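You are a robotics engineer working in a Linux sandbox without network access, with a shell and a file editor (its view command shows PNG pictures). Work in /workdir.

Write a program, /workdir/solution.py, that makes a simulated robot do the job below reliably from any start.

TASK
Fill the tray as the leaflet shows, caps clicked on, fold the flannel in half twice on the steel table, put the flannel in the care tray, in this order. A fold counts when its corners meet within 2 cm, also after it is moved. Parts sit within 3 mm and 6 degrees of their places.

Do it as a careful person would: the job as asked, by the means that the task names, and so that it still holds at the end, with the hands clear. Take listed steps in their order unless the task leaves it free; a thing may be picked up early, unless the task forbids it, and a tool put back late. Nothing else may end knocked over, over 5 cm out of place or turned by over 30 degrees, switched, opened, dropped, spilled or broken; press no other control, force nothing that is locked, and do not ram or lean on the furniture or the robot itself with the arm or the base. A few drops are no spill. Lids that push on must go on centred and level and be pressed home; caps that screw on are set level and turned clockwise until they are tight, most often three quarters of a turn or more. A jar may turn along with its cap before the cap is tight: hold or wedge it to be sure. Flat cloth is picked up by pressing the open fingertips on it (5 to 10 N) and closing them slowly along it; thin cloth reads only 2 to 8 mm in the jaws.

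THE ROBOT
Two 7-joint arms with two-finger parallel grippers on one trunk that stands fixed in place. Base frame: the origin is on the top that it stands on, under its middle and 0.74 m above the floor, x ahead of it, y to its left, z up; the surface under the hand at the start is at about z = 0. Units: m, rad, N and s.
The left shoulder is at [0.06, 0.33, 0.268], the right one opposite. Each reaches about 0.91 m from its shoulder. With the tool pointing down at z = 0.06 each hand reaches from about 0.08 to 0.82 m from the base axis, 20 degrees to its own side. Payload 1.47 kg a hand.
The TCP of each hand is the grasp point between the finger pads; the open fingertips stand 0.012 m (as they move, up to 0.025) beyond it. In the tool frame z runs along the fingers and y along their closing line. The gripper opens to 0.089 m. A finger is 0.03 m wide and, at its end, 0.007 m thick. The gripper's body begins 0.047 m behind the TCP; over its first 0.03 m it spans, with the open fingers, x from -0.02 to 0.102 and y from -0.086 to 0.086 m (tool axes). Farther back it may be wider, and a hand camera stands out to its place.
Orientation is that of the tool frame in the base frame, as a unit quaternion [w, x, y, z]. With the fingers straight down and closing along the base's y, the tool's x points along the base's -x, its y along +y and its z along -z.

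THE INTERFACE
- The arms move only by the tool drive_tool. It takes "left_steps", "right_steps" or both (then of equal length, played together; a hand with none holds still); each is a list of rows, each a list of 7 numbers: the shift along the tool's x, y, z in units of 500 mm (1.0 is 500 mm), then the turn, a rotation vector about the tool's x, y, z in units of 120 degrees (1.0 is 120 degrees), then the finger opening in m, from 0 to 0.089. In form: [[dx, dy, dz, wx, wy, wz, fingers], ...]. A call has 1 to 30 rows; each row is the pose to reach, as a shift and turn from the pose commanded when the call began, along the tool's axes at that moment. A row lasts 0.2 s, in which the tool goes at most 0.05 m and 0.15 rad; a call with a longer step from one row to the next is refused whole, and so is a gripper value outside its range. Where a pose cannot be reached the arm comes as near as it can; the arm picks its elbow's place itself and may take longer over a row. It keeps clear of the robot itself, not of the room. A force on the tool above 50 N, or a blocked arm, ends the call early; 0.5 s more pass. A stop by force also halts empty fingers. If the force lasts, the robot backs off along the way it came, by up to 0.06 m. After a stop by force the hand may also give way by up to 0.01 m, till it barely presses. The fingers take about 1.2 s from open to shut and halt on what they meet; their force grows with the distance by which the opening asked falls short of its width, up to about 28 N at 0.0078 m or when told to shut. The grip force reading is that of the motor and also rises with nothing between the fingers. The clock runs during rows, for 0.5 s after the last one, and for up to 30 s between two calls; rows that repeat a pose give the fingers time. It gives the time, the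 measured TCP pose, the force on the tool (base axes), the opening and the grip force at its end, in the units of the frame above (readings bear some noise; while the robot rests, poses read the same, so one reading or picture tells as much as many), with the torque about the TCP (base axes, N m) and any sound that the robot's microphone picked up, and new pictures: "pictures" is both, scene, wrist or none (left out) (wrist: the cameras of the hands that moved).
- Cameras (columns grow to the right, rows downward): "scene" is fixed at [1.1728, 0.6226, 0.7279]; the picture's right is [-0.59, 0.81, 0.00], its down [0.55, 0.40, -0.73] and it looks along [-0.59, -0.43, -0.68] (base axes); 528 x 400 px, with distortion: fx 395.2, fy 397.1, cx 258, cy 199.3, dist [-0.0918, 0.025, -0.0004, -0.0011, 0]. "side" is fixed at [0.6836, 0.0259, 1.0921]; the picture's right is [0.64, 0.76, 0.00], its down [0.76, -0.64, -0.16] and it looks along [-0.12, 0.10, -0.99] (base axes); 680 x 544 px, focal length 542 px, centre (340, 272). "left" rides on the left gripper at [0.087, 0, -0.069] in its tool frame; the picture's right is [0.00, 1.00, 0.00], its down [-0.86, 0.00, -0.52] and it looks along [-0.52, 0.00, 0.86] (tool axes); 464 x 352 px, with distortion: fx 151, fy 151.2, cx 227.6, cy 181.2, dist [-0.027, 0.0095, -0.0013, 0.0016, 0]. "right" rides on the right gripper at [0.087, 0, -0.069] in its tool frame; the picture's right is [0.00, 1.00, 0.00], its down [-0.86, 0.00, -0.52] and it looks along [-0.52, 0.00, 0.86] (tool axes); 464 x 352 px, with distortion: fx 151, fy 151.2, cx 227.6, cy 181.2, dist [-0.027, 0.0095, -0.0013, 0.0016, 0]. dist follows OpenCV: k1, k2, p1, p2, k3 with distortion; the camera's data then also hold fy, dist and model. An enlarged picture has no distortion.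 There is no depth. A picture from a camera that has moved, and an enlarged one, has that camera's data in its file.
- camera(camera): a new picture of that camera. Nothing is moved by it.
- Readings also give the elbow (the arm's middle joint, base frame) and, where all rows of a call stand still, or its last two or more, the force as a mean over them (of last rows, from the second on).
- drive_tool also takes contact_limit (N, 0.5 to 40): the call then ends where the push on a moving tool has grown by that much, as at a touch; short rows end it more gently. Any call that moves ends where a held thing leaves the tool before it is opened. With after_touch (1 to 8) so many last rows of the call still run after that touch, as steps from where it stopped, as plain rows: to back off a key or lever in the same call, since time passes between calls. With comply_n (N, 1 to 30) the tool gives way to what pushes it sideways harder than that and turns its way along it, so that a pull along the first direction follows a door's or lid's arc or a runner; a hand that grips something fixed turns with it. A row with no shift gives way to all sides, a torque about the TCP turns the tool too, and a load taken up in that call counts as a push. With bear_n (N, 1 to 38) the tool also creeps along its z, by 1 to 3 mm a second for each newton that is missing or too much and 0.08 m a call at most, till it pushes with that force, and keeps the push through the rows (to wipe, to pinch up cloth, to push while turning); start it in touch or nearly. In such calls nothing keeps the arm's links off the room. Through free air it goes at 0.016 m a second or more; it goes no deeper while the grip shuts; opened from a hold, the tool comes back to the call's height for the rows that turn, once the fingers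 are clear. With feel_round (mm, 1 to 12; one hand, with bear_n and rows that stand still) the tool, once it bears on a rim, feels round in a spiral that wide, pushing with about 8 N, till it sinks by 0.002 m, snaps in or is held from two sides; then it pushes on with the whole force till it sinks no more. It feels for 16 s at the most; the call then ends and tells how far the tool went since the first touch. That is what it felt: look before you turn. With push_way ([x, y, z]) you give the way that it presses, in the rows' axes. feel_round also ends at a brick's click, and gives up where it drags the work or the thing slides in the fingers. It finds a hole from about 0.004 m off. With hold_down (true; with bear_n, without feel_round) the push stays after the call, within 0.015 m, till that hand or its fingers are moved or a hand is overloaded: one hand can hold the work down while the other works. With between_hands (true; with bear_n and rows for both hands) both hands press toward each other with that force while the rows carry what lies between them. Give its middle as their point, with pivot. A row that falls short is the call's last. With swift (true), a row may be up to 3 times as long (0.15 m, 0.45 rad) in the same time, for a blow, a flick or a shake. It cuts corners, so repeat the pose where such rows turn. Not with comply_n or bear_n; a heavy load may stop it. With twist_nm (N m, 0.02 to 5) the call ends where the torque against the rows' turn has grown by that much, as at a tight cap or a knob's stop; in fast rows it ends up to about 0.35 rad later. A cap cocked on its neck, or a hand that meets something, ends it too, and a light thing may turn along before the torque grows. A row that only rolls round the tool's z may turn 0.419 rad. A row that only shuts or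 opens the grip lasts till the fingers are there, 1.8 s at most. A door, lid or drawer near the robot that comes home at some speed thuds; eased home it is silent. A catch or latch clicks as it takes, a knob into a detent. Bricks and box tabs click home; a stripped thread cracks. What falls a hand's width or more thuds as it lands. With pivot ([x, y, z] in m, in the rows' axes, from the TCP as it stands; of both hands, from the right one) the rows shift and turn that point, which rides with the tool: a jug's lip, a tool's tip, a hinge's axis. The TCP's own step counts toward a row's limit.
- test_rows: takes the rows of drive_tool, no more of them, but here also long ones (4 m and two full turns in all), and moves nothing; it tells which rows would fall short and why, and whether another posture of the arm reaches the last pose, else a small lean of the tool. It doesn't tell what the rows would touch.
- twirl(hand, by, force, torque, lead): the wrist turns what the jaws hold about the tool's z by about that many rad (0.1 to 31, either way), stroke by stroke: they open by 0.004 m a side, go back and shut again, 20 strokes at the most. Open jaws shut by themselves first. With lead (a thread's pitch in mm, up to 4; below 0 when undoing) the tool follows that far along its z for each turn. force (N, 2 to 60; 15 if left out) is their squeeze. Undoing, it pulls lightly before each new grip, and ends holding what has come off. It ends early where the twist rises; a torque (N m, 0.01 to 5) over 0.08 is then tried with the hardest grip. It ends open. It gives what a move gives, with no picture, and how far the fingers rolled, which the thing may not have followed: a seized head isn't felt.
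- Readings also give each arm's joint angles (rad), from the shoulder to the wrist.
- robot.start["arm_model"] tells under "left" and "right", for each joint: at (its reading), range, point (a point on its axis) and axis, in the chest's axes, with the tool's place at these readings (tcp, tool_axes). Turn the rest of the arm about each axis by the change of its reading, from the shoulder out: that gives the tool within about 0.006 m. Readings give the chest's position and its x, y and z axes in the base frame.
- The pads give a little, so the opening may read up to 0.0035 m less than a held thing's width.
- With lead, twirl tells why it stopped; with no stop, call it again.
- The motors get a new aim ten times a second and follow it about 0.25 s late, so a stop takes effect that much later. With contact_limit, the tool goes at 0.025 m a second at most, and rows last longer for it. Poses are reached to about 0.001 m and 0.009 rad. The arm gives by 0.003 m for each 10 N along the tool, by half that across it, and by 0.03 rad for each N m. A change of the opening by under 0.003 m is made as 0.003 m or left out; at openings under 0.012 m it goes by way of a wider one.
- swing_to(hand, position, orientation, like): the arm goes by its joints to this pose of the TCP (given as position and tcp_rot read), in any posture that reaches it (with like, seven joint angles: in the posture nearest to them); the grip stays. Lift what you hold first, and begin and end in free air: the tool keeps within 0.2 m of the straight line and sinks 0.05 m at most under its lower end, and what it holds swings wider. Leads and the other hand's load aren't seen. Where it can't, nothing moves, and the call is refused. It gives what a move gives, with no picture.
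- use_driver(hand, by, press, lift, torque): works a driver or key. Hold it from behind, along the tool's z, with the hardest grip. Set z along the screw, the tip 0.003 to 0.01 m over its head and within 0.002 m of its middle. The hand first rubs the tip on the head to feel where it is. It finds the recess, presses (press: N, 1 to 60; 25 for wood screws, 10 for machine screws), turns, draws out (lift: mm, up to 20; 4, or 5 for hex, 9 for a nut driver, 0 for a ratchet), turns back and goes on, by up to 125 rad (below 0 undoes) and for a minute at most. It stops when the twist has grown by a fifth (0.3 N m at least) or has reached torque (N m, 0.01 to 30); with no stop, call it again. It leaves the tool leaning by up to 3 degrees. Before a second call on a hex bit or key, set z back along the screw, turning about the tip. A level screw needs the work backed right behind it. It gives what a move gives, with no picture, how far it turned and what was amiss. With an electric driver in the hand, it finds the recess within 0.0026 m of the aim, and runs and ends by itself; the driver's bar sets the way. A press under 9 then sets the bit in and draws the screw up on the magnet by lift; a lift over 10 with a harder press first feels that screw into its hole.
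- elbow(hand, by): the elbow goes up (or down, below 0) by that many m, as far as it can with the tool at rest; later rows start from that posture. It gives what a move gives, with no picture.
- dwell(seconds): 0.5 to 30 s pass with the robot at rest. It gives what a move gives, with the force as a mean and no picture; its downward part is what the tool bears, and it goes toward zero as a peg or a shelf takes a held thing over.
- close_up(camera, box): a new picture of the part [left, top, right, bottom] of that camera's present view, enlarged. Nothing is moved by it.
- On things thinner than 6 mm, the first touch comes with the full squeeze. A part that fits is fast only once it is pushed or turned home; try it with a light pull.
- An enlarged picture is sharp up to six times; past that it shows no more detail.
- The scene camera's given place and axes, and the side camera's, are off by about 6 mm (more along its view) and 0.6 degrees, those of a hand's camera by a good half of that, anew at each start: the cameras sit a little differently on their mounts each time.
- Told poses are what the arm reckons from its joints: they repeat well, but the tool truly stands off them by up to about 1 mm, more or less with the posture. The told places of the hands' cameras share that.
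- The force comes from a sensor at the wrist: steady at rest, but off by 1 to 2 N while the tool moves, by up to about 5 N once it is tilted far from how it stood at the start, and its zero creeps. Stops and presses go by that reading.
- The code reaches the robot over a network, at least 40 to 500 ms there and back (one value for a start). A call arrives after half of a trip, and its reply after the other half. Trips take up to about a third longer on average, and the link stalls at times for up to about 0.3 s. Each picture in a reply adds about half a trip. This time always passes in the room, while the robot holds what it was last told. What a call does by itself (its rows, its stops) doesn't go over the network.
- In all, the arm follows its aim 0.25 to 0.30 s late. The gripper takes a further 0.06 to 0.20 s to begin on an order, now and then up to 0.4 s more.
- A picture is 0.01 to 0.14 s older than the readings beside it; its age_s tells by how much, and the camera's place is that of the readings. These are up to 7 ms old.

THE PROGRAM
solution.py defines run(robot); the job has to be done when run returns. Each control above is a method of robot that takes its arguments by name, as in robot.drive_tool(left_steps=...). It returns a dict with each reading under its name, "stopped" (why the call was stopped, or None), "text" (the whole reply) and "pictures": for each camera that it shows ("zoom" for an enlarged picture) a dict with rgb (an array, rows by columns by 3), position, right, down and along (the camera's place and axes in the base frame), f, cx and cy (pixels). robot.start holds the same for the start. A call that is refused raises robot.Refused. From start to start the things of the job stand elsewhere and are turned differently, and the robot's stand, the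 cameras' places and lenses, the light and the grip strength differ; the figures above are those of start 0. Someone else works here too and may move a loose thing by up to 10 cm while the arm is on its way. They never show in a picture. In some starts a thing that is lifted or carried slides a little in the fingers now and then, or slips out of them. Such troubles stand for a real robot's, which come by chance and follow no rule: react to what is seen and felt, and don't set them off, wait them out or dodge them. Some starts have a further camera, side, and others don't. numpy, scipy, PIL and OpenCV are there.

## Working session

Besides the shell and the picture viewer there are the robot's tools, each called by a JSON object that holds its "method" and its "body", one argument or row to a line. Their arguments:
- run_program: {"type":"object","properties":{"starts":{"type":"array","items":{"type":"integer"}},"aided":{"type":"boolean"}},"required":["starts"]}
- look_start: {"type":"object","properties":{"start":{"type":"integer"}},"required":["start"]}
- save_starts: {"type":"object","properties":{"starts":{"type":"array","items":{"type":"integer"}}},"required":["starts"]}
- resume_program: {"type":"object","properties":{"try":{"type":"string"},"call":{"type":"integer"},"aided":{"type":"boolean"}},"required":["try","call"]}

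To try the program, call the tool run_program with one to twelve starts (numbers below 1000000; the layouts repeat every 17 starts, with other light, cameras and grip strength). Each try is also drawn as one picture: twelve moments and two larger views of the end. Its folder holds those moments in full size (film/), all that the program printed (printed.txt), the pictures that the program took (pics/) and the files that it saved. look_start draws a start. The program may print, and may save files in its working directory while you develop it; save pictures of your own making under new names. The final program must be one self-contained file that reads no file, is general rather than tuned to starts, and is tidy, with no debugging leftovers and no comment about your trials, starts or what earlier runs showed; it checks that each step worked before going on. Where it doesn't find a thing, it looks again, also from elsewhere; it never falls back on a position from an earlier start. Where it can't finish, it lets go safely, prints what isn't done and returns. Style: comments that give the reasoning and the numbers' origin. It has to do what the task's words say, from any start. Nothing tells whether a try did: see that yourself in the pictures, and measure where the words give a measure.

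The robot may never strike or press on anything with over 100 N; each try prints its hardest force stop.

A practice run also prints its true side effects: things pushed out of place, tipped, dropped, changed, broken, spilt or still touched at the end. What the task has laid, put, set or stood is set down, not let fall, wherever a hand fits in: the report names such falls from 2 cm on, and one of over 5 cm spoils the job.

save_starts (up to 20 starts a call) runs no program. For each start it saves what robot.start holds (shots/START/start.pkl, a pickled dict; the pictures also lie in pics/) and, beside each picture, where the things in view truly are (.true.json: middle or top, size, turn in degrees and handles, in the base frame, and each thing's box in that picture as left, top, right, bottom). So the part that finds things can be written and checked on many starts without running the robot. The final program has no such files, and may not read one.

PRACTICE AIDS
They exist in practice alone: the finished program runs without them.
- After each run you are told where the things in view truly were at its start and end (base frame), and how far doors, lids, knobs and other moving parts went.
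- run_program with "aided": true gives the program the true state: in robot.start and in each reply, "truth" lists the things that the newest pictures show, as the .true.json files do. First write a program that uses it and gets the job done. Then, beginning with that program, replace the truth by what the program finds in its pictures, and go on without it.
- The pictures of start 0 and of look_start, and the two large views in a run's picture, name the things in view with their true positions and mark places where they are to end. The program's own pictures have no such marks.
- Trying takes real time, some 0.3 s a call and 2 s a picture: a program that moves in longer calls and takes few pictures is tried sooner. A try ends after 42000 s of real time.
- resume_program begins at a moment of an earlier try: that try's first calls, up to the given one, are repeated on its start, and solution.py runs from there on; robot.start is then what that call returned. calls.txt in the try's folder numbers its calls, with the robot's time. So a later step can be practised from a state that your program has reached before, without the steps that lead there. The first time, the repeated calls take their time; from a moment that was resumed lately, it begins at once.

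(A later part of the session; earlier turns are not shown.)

```bash
cd /workdir; ls; ls w; wc -l w/src/*
```

```text
pics
runs
shots
solution.py
start0
w
arm.py
b6.sh
build.py
cam.py
ce.py
cl0.py
cl1.py
col.py
d11.py
dat.py
dev.py
dry.py
dryx.py
e1.py
e2.py
e3.py
e4.py
e5.py
e6.py
ed.py
f2.py
fake.py
fk.sh
fl.sh
h1.py
h2.py
h3.py
hb.py
heaps.py
hv.py
keys.py
lg.sh
lib0.py
m1.png
m2.png
mkkeys.py
mont.py
plan.py
post.py
post2.py
ring.py
so.py
sq.sh
sqv.py
src
src_018
src_019
src_023
st.py
stv.py
sub.py
t1.py
t10.py
t11.py
t2.py
t3.py
t4.py
t5.py
t6.py
t7.py
t8.py
t9.py
tr.py
tv.py
v1.py
vs.py
x0.py
x1.py
x2.py
x3.py
x4.py
x5.py
x6.py
xk.py
   139 w/src/a_head.py
   142 w/src/b_arms.py
   209 w/src/c_view.py
   202 w/src/d_things.py
   146 w/src/d_tscene.py
    94 w/src/e_pilot.py
   161 w/src/e_scout.py
   388 w/src/f_tray.py
   114 w/src/g_shape.py
   467 w/src/h_flannel.py
    28 w/src/z_run.py
  2090 total
```

```bash
cd /workdir; cat w/src/h_flannel*.py
```

```text
# ---------------------------------------------------------------- the flannel

SITE_Y = 0.205  # from the table's edge to the middle of the spread flannel, which is short of the mast
HOVER_Z = 0.14
HANG_Z = 0.37  # here the flannel hangs free by two corners
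SPAN = 0.115  # half the hands' distance at which its edge is still slack
LOOSE = 0.016  # the opening at which the fingers begin to let go
# Spreading: (way beyond the site, height).  The hem lands first and the rest is drawn out after it.
DRAW = ((0.195, HANG_Z), (0.165, 0.32), (-0.07, 0.08), (-0.13, 0.04))
# Folding: (way still to go, height).  The fingers hold it 0.1 m from the fold, and stay within that.
ARC = ((0.12, 0.115), (0.087, 0.115), (0.025, 0.072))
# Laying the folded flannel down: (way still to go, height).  It hangs 0.14 m below the TCP and must clear the bottles.
DRAPE = ((0.115, 0.27), (0.12, 0.16), (0.112, 0.118), (0.045, 0.074))
STACK_Z = 0.022  # the top of the four layers
P = dict(askew=dict(left=0.017, right=-0.004), short=0.053, higher=0.003, drop=0.0075, late=0.006, along=0.06, force=10, opening=0.068)


def level(xy, z, yaw, opening=0.0):
    """A pose with the fingers straight down."""
    return np.array([*xy, z, yaw, 0, 0, opening])


@dataclass
class Pinch:
    """How a hand takes cloth, or lets it go.

    One fingertip stays on the spot.  The other sweeps inward as the fingers shut, or back as they
    open, and the hand leans to keep that one lower by drop.  With no inward, both move alike.
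    """
    spot: np.ndarray
    yaw: float
    opening: float
    inward: np.ndarray = field(default_factory=lambda: np.zeros(2))
    drop: float = 0.0
    least: float = 0.0  # the opening at which the spot lies midway between the fingertips

    def pose(self, z, opening=None):
        """The pose with the spot at this height."""
        opening = self.opening if opening is None else opening
        side = np.round(across(way(self.yaw)) @ self.inward)
        # Leaning by more than 22 degrees, the gripper's body would come down on the table.
        roll = side * np.arcsin(np.clip(self.drop / (opening + 0.007), -0.375, 0.375))
        spot = tool_axes(self.yaw, 0, roll) @ [0, side * (self.least - opening) / 2, tip_length(opening)]
        return np.r_[at_height(self.spot, z) - spot, self.yaw, 0, roll, opening]

    def low(self):
        """The pose with the fingertips about to touch."""
        return self.pose(self.drop + 0.006)

    def holding(self, z):
        return np.r_[self.pose(z, self.least)[:6], 0]


class Folder:
    """Spreads the flannel out, folds it twice and lays it in the tray."""

    def __init__(self, arms, eyes, scene, pilot, scout):
        self.arms, self.eyes, self.scene, self.pilot, self.scout = arms, eyes, scene, pilot, scout
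        self.xy = None  # where the flannel is expected
        self.yaw = None  # the heading along which it lies: from the open end to the second fold
        self.released = None  # where the fingers last let it go, which is on its top layer
        self.covered = []  # the lower corners' place, as seen before the second fold covered it
        self.tried = []  # pairs of tips that did not lead to a spread flannel
        self.taken = {}  # by hand, the pinch by which it holds the flannel

    def fold_and_stow(self):
        """Look, and take the step that fits; whatever is not a neat fold of our own is spread out anew."""
        steps = (self.first_fold, self.second_fold, self.stow)
        self.yaw = self.scene.table.yaw
        done = lifts = setbacks = 0
        for _ in range(30):
            try:
                shape = self.look(min(done, 2))
                if done == 3 and self.is_stowed(shape):
                    return
                ready = next((folds for folds in range(min(done, 2), -1, -1) if self.is_ready(shape, folds)), None)
                if ready is not None and steps[ready](shape):
                    done, lifts = ready + 1, 0
                elif shape.area < 0.6 * SIDE ** 2 and (done or lifts % 3 == 2 or shape.is_folded(2, self.yaw)):
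                    # Two hands would take all the layers at once, and lay them down as they are.
                    self.peel(shape, setbacks)
                    done = lifts = 0
                else:
                    done, lifts = 0, lifts + 1
                    self.spread(shape)
                setbacks = 0
            except Trouble as trouble:
                print(f"Setback with the flannel: {trouble}")
                self.put_back()
                setbacks += 1
                if setbacks > 5:
                    raise
        raise Trouble("the flannel does not come out neatly")

    def is_ready(self, shape, folds):
        """Whether it has so many neat folds and lies on the table, about as it was laid."""
        yaw = self.scene.table.yaw
        corners = shape.corners(yaw)
        return (shape.is_folded(folds, yaw) and not self.scene.ground(shape.middle)
                and abs(nearest_turn(heading(corners[1] - corners[0]) - yaw, 0)) < rad(25)
                and (folds < 2 or shape.mismatch(yaw, STACK_Z, self.covered) < MEET))

    def is_stowed(self, shape):
        return (np.all(np.abs(self.scene.tray.to_own(shape.points) - [0, BAY_Y]) < BAY_HALF + 0.008)
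                and shape.is_folded(2, self.yaw) and shape.mismatch(self.yaw, FLOOR_Z + STACK_Z) < MEET)

    def outline(self, xy, z, reach):
        """The flannel round a place, as the left camera sees it from where it is."""
        view = self.eyes.close(at_height(xy, z), reach)
        cloth, light = view.cloth(self.scene.tray_tone), view.hsv[2]
        if self.scene.ground(xy):
            # In deep shade, the bay's walls lose the green that sets them off from the flannel.
            cloth = cloth * (light > 0.42 * np.average(light, weights=cloth + 1e-9))
        return Shape(view, cloth, xy, z)

    def look(self, folds):
        """The whole flannel from above, with the right hand out of the way."""
        self.pilot.travel("right", ASIDE["right"])
        for _ in range(4):
            if self.xy is None:
                self.scene.find_cloth(self.scout.find_tray())
                if not self.scene.heap.n:
                    continue
                self.xy = (self.scene.heap.mins + self.scene.heap.maxes) / 2
            xy, self.xy = self.xy, None
            self.pilot.travel("left", self.scout.station(xy, 0.22 if folds == 2 else 0.31, rad(15), WIDE))
            shape = self.outline(xy, 0.004 + 0.005 * folds, 0.17 if folds == 2 else 0.25)
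            # Even in a heap, it covers over an eighth of its area.
            if shape.area > SIDE ** 2 / 8 or not shape.whole:
                self.xy = shape.middle
            if shape.area > SIDE ** 2 / 8 and (shape.whole or np.linalg.norm(shape.middle - xy) < 0.015):
                return shape
        raise Trouble("it is not to be seen whole")

    def corner(self, expected, outward, aside):
        """A corner as seen from close by; outward and aside are the ways out over its two edges."""
        x, y = np.array([outward, aside]) @ (self.outline(expected, 0.008, 0.075).points - expected).T
        end, side = 0.0, 0.0
        for near in (0.015, 0.005):
            # A corner that is held above it may hide much of the end, and only ever looks farther out.
            ends = x[(side - y > near) & (side - y < 0.055) & (np.abs(x - end) < 0.045)]
            end = np.percentile(ends, 20) if len(ends) else end
            sides = y[(np.abs(x - end + 0.018) < 0.01) & (np.abs(y) < 0.03)]
            if min(len(ends), len(sides)) < 4:
                raise Trouble("its corner is not where it was")
            side = np.median(sides)
        return expected + end * outward + side * aside

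    def gap(self, paths):
        """The least room that the hands have at these poses, to each other and to the things; -1 if out of reach."""
        gaps = []
        if len(paths) == 2:
            # The left hand waits over its pinch while the right one comes.
            left, right = (np.r_[paths[hand][0][:2], 0.125, paths[hand][0][3:]] for hand in HANDS)
            gaps += [self.pilot.apart({"left": left, "right": right + share * (ASIDE["right"] - right)}) for share in (0.1, 0.25, 0.5)]
        for poses in zip(*paths.values()):
            poses = dict(zip(paths, poses))
            for hand, pose in poses.items():
                axes = tool_axes(*pose[3:6])
                if abs(pose[3] - azimuth(hand, pose)) > WRIST_TURN or not reachable(hand, pose[:3], axes, 0.35 if pose[5] == 0 else 0.15):
                    return -1
                gaps.append(self.scene.room(pose[:3] + hand_points(pose[6]) @ axes.T, self.scene.others(), False))
            gaps.append(self.pilot.apart({**ASIDE, **poses}))
        return min(gaps)

    def hover(self, pinches, paths):
        """Bring the hands over their pinches; paths are what is to follow."""
        if "left" not in pinches:
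            self.pilot.travel("left", ASIDE["left"], HOVER_Z)
        for hand, pinch in pinches.items():
            self.pilot.travel(hand, pinch.pose(0.1), HOVER_Z, [pinch.low(), *paths[hand]])

    def take(self, pinches, paths, force, least):
        """Press the open fingertips on the cloth, shut them slowly and go to the first pose of the paths."""
        arms = self.arms
        arms.move({hand: [pinch.pose(0.055)] for hand, pinch in pinches.items()})
        arms.move({hand: [pinch.low()] for hand, pinch in pinches.items()}, step=0.005, contact_limit=5)
        arms.move({hand: [np.full(7, KEEP)] * 5 for hand in pinches}, bear_n=force)
        heights = {hand: arms.position(hand)[2] - pinch.pose(0)[2] for hand, pinch in pinches.items()}
        self.taken = pinches
        # Shut faster than 4 mm a row, the fingertips slide over the cloth.
        openings = np.r_[np.arange(max(pinch.opening for pinch in pinches.values()), 0, -0.004)[1:], 0, 0]
        for _ in range(3):
            try:
                arms.move({hand: [pinch.pose(heights[hand], opening) for opening in openings]
                           for hand, pinch in pinches.items()}, bear_n=force)
                break
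            except Slip:
                # A crease that flattens between the pads passes for that; they are not shut yet.
                openings = openings[openings < max(map(arms.width, pinches)) + 1e-6]
        # The four layers read 0.016.
        if max(map(arms.width, pinches)) > 0.03:
            self.taken = {}
            raise Trouble("the fingers met something hard")
        arms.move({hand: path[:1] for hand, path in paths.items()}, 0.025)
        if min(map(arms.width, pinches)) < least:
            raise Trouble("the fingers did not get it")

    def lay(self, pinches, z):
        """Open one finger only, so that the end in the fingers falls out flat after it."""
        self.taken, self.released = {}, pinches["left"].spot
        self.arms.fingers(list(pinches), LOOSE)
        self.arms.move({hand: [pinch.pose(z, opening) for opening in np.r_[np.linspace(LOOSE, pinch.opening, 8)[1:], pinch.opening]]
                        for hand, pinch in pinches.items()})
        self.rise(pinches)

    def rise(self, hands):
        self.arms.move({hand: [[KEEP, KEEP, max(self.arms.position(hand)[2], 0.11), *[KEEP] * 4]] for hand in hands}, 0.025)

    def put_back(self):
        """After a setback, let down what is still held, and leave the hands open and clear."""
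        arms = self.arms
        holding = {hand: pinch for hand, pinch in self.taken.items() if arms.width(hand) > 0.001}
        self.taken = {}
        for hand in set(HANDS) - set(holding):
            arms.fingers([hand], max(arms.opening[hand], 0.05))
            self.pilot.travel(hand, ASIDE[hand]) if holding else self.rise([hand])
        if len(holding) == 1:
            (hand, pinch), = holding.items()
            # From high up it is laid out at the site, where it cannot slide off the table.
            if arms.position(hand)[2] > 0.13:
                return self.draw([hand], 0.0)
            arms.move({hand: [level(pinch.spot, KEEP, pinch.yaw)]}, 0.025)
        if holding:
            arms.move({hand: [level([KEEP, KEEP], 0.055, KEEP)] for hand in holding}, 0.025, contact_limit=8)
            arms.fingers(list(holding), 0.05)
            self.rise(holding)

    # ---- spreading

    def site(self):
        """Where to spread it: 2.5 cm short of the tray, and no farther out than the right hand reaches well."""
        table = self.scene.table
        nearest = table.to_own(self.scene.tray.to_base(SQUARE * TRAY_HALF))[:, 0].min()
        return Frame(table.to_base([min(nearest - SIDE / 2 - 0.025, 0.24), SITE_Y]), table.yaw)

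    def hanging(self, hand, span, beyond, z):
        """The pose in which a hand holds its corner of the edge that is laid nearest to the table's edge."""
        site, side = self.site(), 1 if hand == "left" else -1
        return level(site.to_base([side * span, beyond]), z, site.yaw - rad(90 + 45 * side))

    def plan_lift(self, tips, opening=0.06):
        """Pinches for these tips (place and inward heading, by hand) and paths that hang the flannel up, or None."""
        ends = {hand: self.hanging(hand, SPAN * (len(tips) - 1), 0.15, HANG_Z) for hand in tips}
        middle = np.mean([xy for xy, _ in tips.values()], 0)
        turn = 0.0
        if len(tips) == 2:
            # Turned farther than this, the arms would cross.
            turn = nearest_turn(self.scene.table.yaw - heading(tips["left"][0] - tips["right"][0]), rad(-45))
            if not rad(-140) < turn < rad(50):
                return None
        # Shut along the line that halves a corner, the fingers get the very corner.
        for skew, inset in ((0, 0.015), (20, 0.015), (-20, 0.015), (40, 0.015), (-40, 0.015), (0, 0.035)):
            pinches, paths = {}, {}
            for hand, (xy, inward) in tips.items():
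                side, end = 1 if hand == "left" else -1, ends[hand]
                yaw = nearest_turn(inward + side * rad(90 + skew), end[3] - turn, np.pi * len(tips))
                pinches[hand] = pinch = Pinch(xy + inset * way(inward), yaw, opening)
                # The hands go round each other, not past each other.
                spoke, goal = pinch.spot - middle, np.mean([pose[:2] for pose in ends.values()], 0)
                paths[hand] = [level(middle + share * (goal - middle) + way(heading(spoke) + share * turn)
                                     * np.interp(share, [0, 0.6], [np.linalg.norm(spoke), SPAN * (len(tips) - 1)]),
                                     z, yaw + share * (end[3] - yaw))
                               for share, z in ((0, 0.09), (0, 0.2), (0.25, 0.29), (0.5, 0.34), (0.75, HANG_Z))] + [end]
            # A wall of the tray must not stand between the fingers.
            swept = [pinch.spot + np.outer(span(opening / 2, 0.002), across(way(pinch.yaw))) for pinch in pinches.values()]
            if (self.scene.tray.distance(at_height(swept, 0.02)).min() > 0.005
                    and self.gap({hand: [pinches[hand].low(), *paths[hand]] for hand in tips}) > 0):
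                return pinches, paths
        return None

    def choose_tips(self, shape):
        """The tips that are likeliest the two ends of one edge; now and then one tip, which shakes up what lies double."""
        options = [(likeness - 1.5, {hand: index}) for index, likeness in shape.tips.items() for hand in HANDS]
        for first, second in permutations(shape.tips, 2):
            if np.linalg.norm(shape.points[first] - shape.points[second]) > 0.16:
                likeness = shape.tips[first] + shape.tips[second] + shape.edge_likeness(first, second)
                # Taken from the far side, the flannel is turned over, and its corners may be left twisted.
                options += [(likeness, {"right": first, "left": second}), (likeness - 0.2, {"right": second, "left": first})]

        def merit(option):
            places = shape.points[list(option[1].values())]
            return option[0] - sum(len(old) == len(places) and np.abs(old - places).max() < 0.04 for old in self.tried)

        for _, choice in sorted(options, key=merit, reverse=True):
            tips = {hand: (shape.points[index], shape.inward(index)) for hand, index in choice.items()}
            if self.plan_lift(tips):
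                self.tried.append(shape.points[list(choice.values())])
                return tips
        raise Trouble("there is no room to take it")

    def from_above(self, xy, inward):
        """A tip as seen from straight above, where its unknown height does not shift it."""
        self.pilot.travel("left", self.scout.station(xy, 0.17, rad(15), WIDE))
        shape = self.outline(xy, 0.004, 0.11)
        near = [(likeness - np.linalg.norm(shape.points[index] - xy) / 0.05, index) for index, likeness in shape.tips.items()]
        merit, index = best(near + [(0, None)])
        return (shape.points[index], shape.inward(index)) if merit > 0 else (xy, inward)

    def spread(self, shape):
        """Hang it up by two corners, and draw it out over the table."""
        tips = self.choose_tips(shape)
        plan = self.plan_lift({hand: self.from_above(*tip) for hand, tip in tips.items()}) or self.plan_lift(tips)
        self.draw_out(*plan, 7)
        # If it has not opened, the same edge would only bring the same again.
        self.tried = [self.site().to_base(SQUARE[:2] * SIDE / 2)]

    def peel(self, shape, misses):
        """Hang it up by a narrow pinch in its top layer alone, a little wider after each miss; it then falls open."""
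        near = shape.middle if self.released is None else self.released
        for index in sorted(shape.tips, key=lambda index: np.linalg.norm(shape.points[index] - near)):
            inward = shape.inward(index)
            for hand in HANDS:
                plan = self.plan_lift({hand: (shape.points[index] + 0.045 * way(inward), inward)}, 0.04 + 0.005 * misses)
                if plan:
                    self.tried = []
                    return self.draw_out(*plan, 6 + misses)
        raise Trouble("there is no room to take it")

    def draw_out(self, pinches, paths, force):
        arms, span = self.arms, 0.0
        self.hover(pinches, {hand: path + [self.hanging(hand, SPAN, *DRAW[-1])] for hand, path in paths.items()})
        self.take(pinches, paths, force, 0.0012)
        arms.move({hand: path[1:] for hand, path in paths.items()}, 0.035)
        if len(pinches) == 2:
            arms.move({hand: [self.hanging(hand, SPAN + 0.02, 0.15, HANG_Z)] for hand in pinches}, 0.005, contact_limit=2)
            span = np.linalg.norm(arms.position("left") - arms.position("right")) / 2 - 0.003
        self.draw(list(pinches), span)

    def draw(self, hands, span):
        """Lay down what hangs from these hands."""
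        self.xy = self.site().xy
        self.arms.move({hand: [self.hanging(hand, span, *point) for point in DRAW] for hand in hands}, 0.035)
        self.taken, self.released = {}, self.arms.position(hands[0])[:2]
        self.arms.fingers(hands, 0.05)
        self.rise(hands)

    # ---- folding

    def arc(self, pinch, landing, z, higher=0.0):
        """The path that carries what a pinch takes over to where it is let go."""
        ahead = unit(landing.spot - pinch.spot)
        return [level(pinch.spot + 0.03 * ahead, 0.055, pinch.yaw),
                *(level(landing.spot - back * ahead, height + higher, pinch.yaw) for back, height in ARC), landing.holding(z)]

    def first_fold(self, shape):
        """Each hand takes a far corner to the corner at the table's edge; tells whether there was room for that."""
        corners = shape.corners(self.scene.table.yaw)
        # The second fold will push the inner layer out by pi times its thickness, 23 mm.
        # Laid slack and a little askew, it stands out by less, and alike at both its ends.
        askew = {hand: shift * unit(corners[0] - corners[1]) for hand, shift in P["askew"].items()}
        for turn, inset in grid([np.pi, 0], [0.04, 0.055]):
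            pinches, landings = {}, {}
            for hand, order in (("left", [2, 1, 3, 0]), ("right", [3, 0, 2, 1])):
                start, end, other_start, other_end = corners[order]
                ahead, inward = unit(end - start), unit(other_start - start)
                # The right hand may have to take it farther from the corner, to clear the mast.
                within = inset if hand == "right" else 0.04
                spot = start + within * inward + 0.046 * ahead
                yaw = nearest_turn(heading(across(ahead)), heading(inward) + turn * (hand == "left"), np.pi)
                pinches[hand] = Pinch(spot, nearest_turn(yaw, azimuth(hand, spot)), 0.05, ahead)
                # The lower half is drawn along by some 3 mm.
                landings[hand] = Pinch(end + within * unit(other_end - end) - (0.052 if hand == "left" else 0.042) * ahead + askew[hand],
                                       pinches[hand].yaw, 0.075, -ahead, least=LOOSE)
            paths = {hand: self.arc(pinches[hand], landings[hand], 0.017) for hand in HANDS}
            if self.gap({hand: [pinches[hand].low(), *paths[hand], landings[hand].pose(0.017)] for hand in HANDS}) > -0.001:
                break
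        else:
            return False
        self.hover(pinches, paths)
        self.take(pinches, paths, 7, 0.002)
        self.arms.move({hand: path[1:] for hand, path in paths.items()}, 0.025)
        self.lay(landings, 0.017)
        self.xy = [0.375, 0.375, 0.125, 0.125] @ corners
        return True

    def second_fold(self, shape):
        """The left hand takes both layers at the end by the tray to the other end; tells whether there was room."""
        corners = shape.corners(self.scene.table.yaw)
        ahead = unit(corners[0] + corners[3] - corners[1] - corners[2])
        aside = across(ahead)
        yaw = nearest_turn(heading(aside), azimuth("left", shape.middle))
        # The open end needs room from the right arm's foot, so it must not come to lie far behind the mast.
        pull = np.clip(0.035 - self.scene.table.to_own(corners[0])[0], 0, 0.05)

        def plan(start, end, higher=P["higher"]):
            pinch = Pinch(start + 0.055 * ahead - 0.07 * aside, yaw, P["opening"], ahead, P["drop"])
            # The outer layer is to end 10 mm short, and the pinch draws the corners in by 4 mm.
            landing = Pinch(end - P["short"] * ahead - 0.069 * aside, yaw, 0.075, -ahead, least=LOOSE)
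            path = self.arc(pinch, landing, 0.029, higher)
            if pull > 0.01:
                # Lifted straight up, the strip slides toward the hand.
                path[0] = level(pinch.spot, 0.065 + 1.5 * pull, yaw)
            return pinch, landing, path

        # The stiff fold draws the lower half along, by 10 to 30 mm.
        start, end = corners[1], corners[0] + (0.017 - 1.4 * pull) * ahead
        pinch, landing, path = plan(start, end)
        if self.gap({"left": [pinch.low(), *path, landing.pose(0.029)]}) < -0.003:
            return False
        self.hover({"left": pinch}, {"left": path})
        start = self.corner(start, -ahead, aside)
        pinch, landing, path = plan(start, end)
        self.take({"left": pinch}, {"left": path}, P["force"], 0.004)
        self.arms.move({"left": path[1:2]}, 0.025)
        end = self.corner(end - P["late"] * ahead, ahead, aside) + P["late"] * ahead
        self.arms.move({"left": plan(start, end)[2][1:]}, 0.025)
        higher = P["higher"]
        for _ in range(3):
            aim, end = end, self.corner(end, ahead, aside)
            # Pulled on at this height, the whole stack would slide.  A higher arc rolls the fold on instead.
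            lack = (end - aim) @ ahead
            higher += lack / 2
            _, landing, path = plan(start, end, higher)
            self.arms.move({"left": path[2 if lack > 0.005 else -1:]}, 0.025 if lack > 0.005 else 0.01)
            if lack <= 0.005:
                break
        self.covered = [self.corner(end, ahead, aside)]
        self.lay({"left": landing}, 0.029)
        self.xy = end - 0.075 * (ahead + aside)
        return True

    # ---- into the tray

    def plan_stow(self, corner, outward):
        """The pinch at the open end of the folded flannel, the path into the bay and the landing there."""
        tray, aside = self.scene.tray, across(outward)
        spot = corner - 0.046 * outward - P["along"] * aside
        # The outer fingertip runs on the table, below the four layers, and scoops their ends up together.
        pinch = Pinch(spot, nearest_turn(heading(aside), azimuth("left", spot)), 0.062, -outward, 0.012)
        z, options = FLOOR_Z + 0.014, []
        for quarter in range(4):
            drawn = way(tray.yaw + quarter * np.pi / 2)
            # Along the row of sockets it is laid 8 mm farther from them, for the camera's sake.
            end = tray.to_base([0, BAY_Y + 0.008 * (quarter % 2 == 0)]) + 0.025 * drawn + (0.073 - P["along"]) * across(drawn)
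            landing = Pinch(end, nearest_turn(heading(across(drawn)), azimuth("left", end)), 0.064, -drawn, 0.008, LOOSE)
            path = [level(spot - back * outward, height, pinch.yaw) for back, height in ((0.025, 0.075), (0.07, 0.175), (0.1, DRAPE[0][1]))]
            path += [level(end - back * drawn, height, landing.yaw) for back, height in DRAPE] + [landing.holding(z)]
            gap = self.gap({"left": [pinch.low(), *path, landing.pose(z)]})
            # Turned in the air, its free corners swing out and may fall over.
            options.append((min(gap, 0.004) - 0.001 * abs(landing.yaw - pinch.yaw), path, landing))
        merit, path, landing = best(options)
        return (pinch, path, landing) if merit > -0.007 else None

    def stow(self, shape):
        """Tells whether there was room for it."""
        scene = self.scene
        self.pilot.travel("left", self.scout.station(scene.tray.xy, 0.24))
        if not self.scout.follow_tray(self.eyes.close(at_height(scene.tray.xy, DECK_Z), 0.18)):
            self.scout.find_tray()
        corners = shape.corners(scene.table.yaw)
        outward = unit(corners[0] + corners[3] - corners[1] - corners[2])
        plan = self.plan_stow(corners[0], outward)
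        if plan:
            self.hover({"left": plan[0]}, {"left": plan[1]})
            plan = self.plan_stow(self.corner(corners[0], outward, across(outward)), outward)
        if not plan:
            return False
        pinch, path, landing = plan
        self.covered = []
        self.take({"left": pinch}, {"left": path}, 20, 0.008)
        self.arms.move({"left": path[1:]}, 0.025)
        self.lay({"left": landing}, FLOOR_Z + 0.014)
        self.xy, self.yaw = scene.tray.to_base([0, BAY_Y]), heading(landing.inward)
        return True
```

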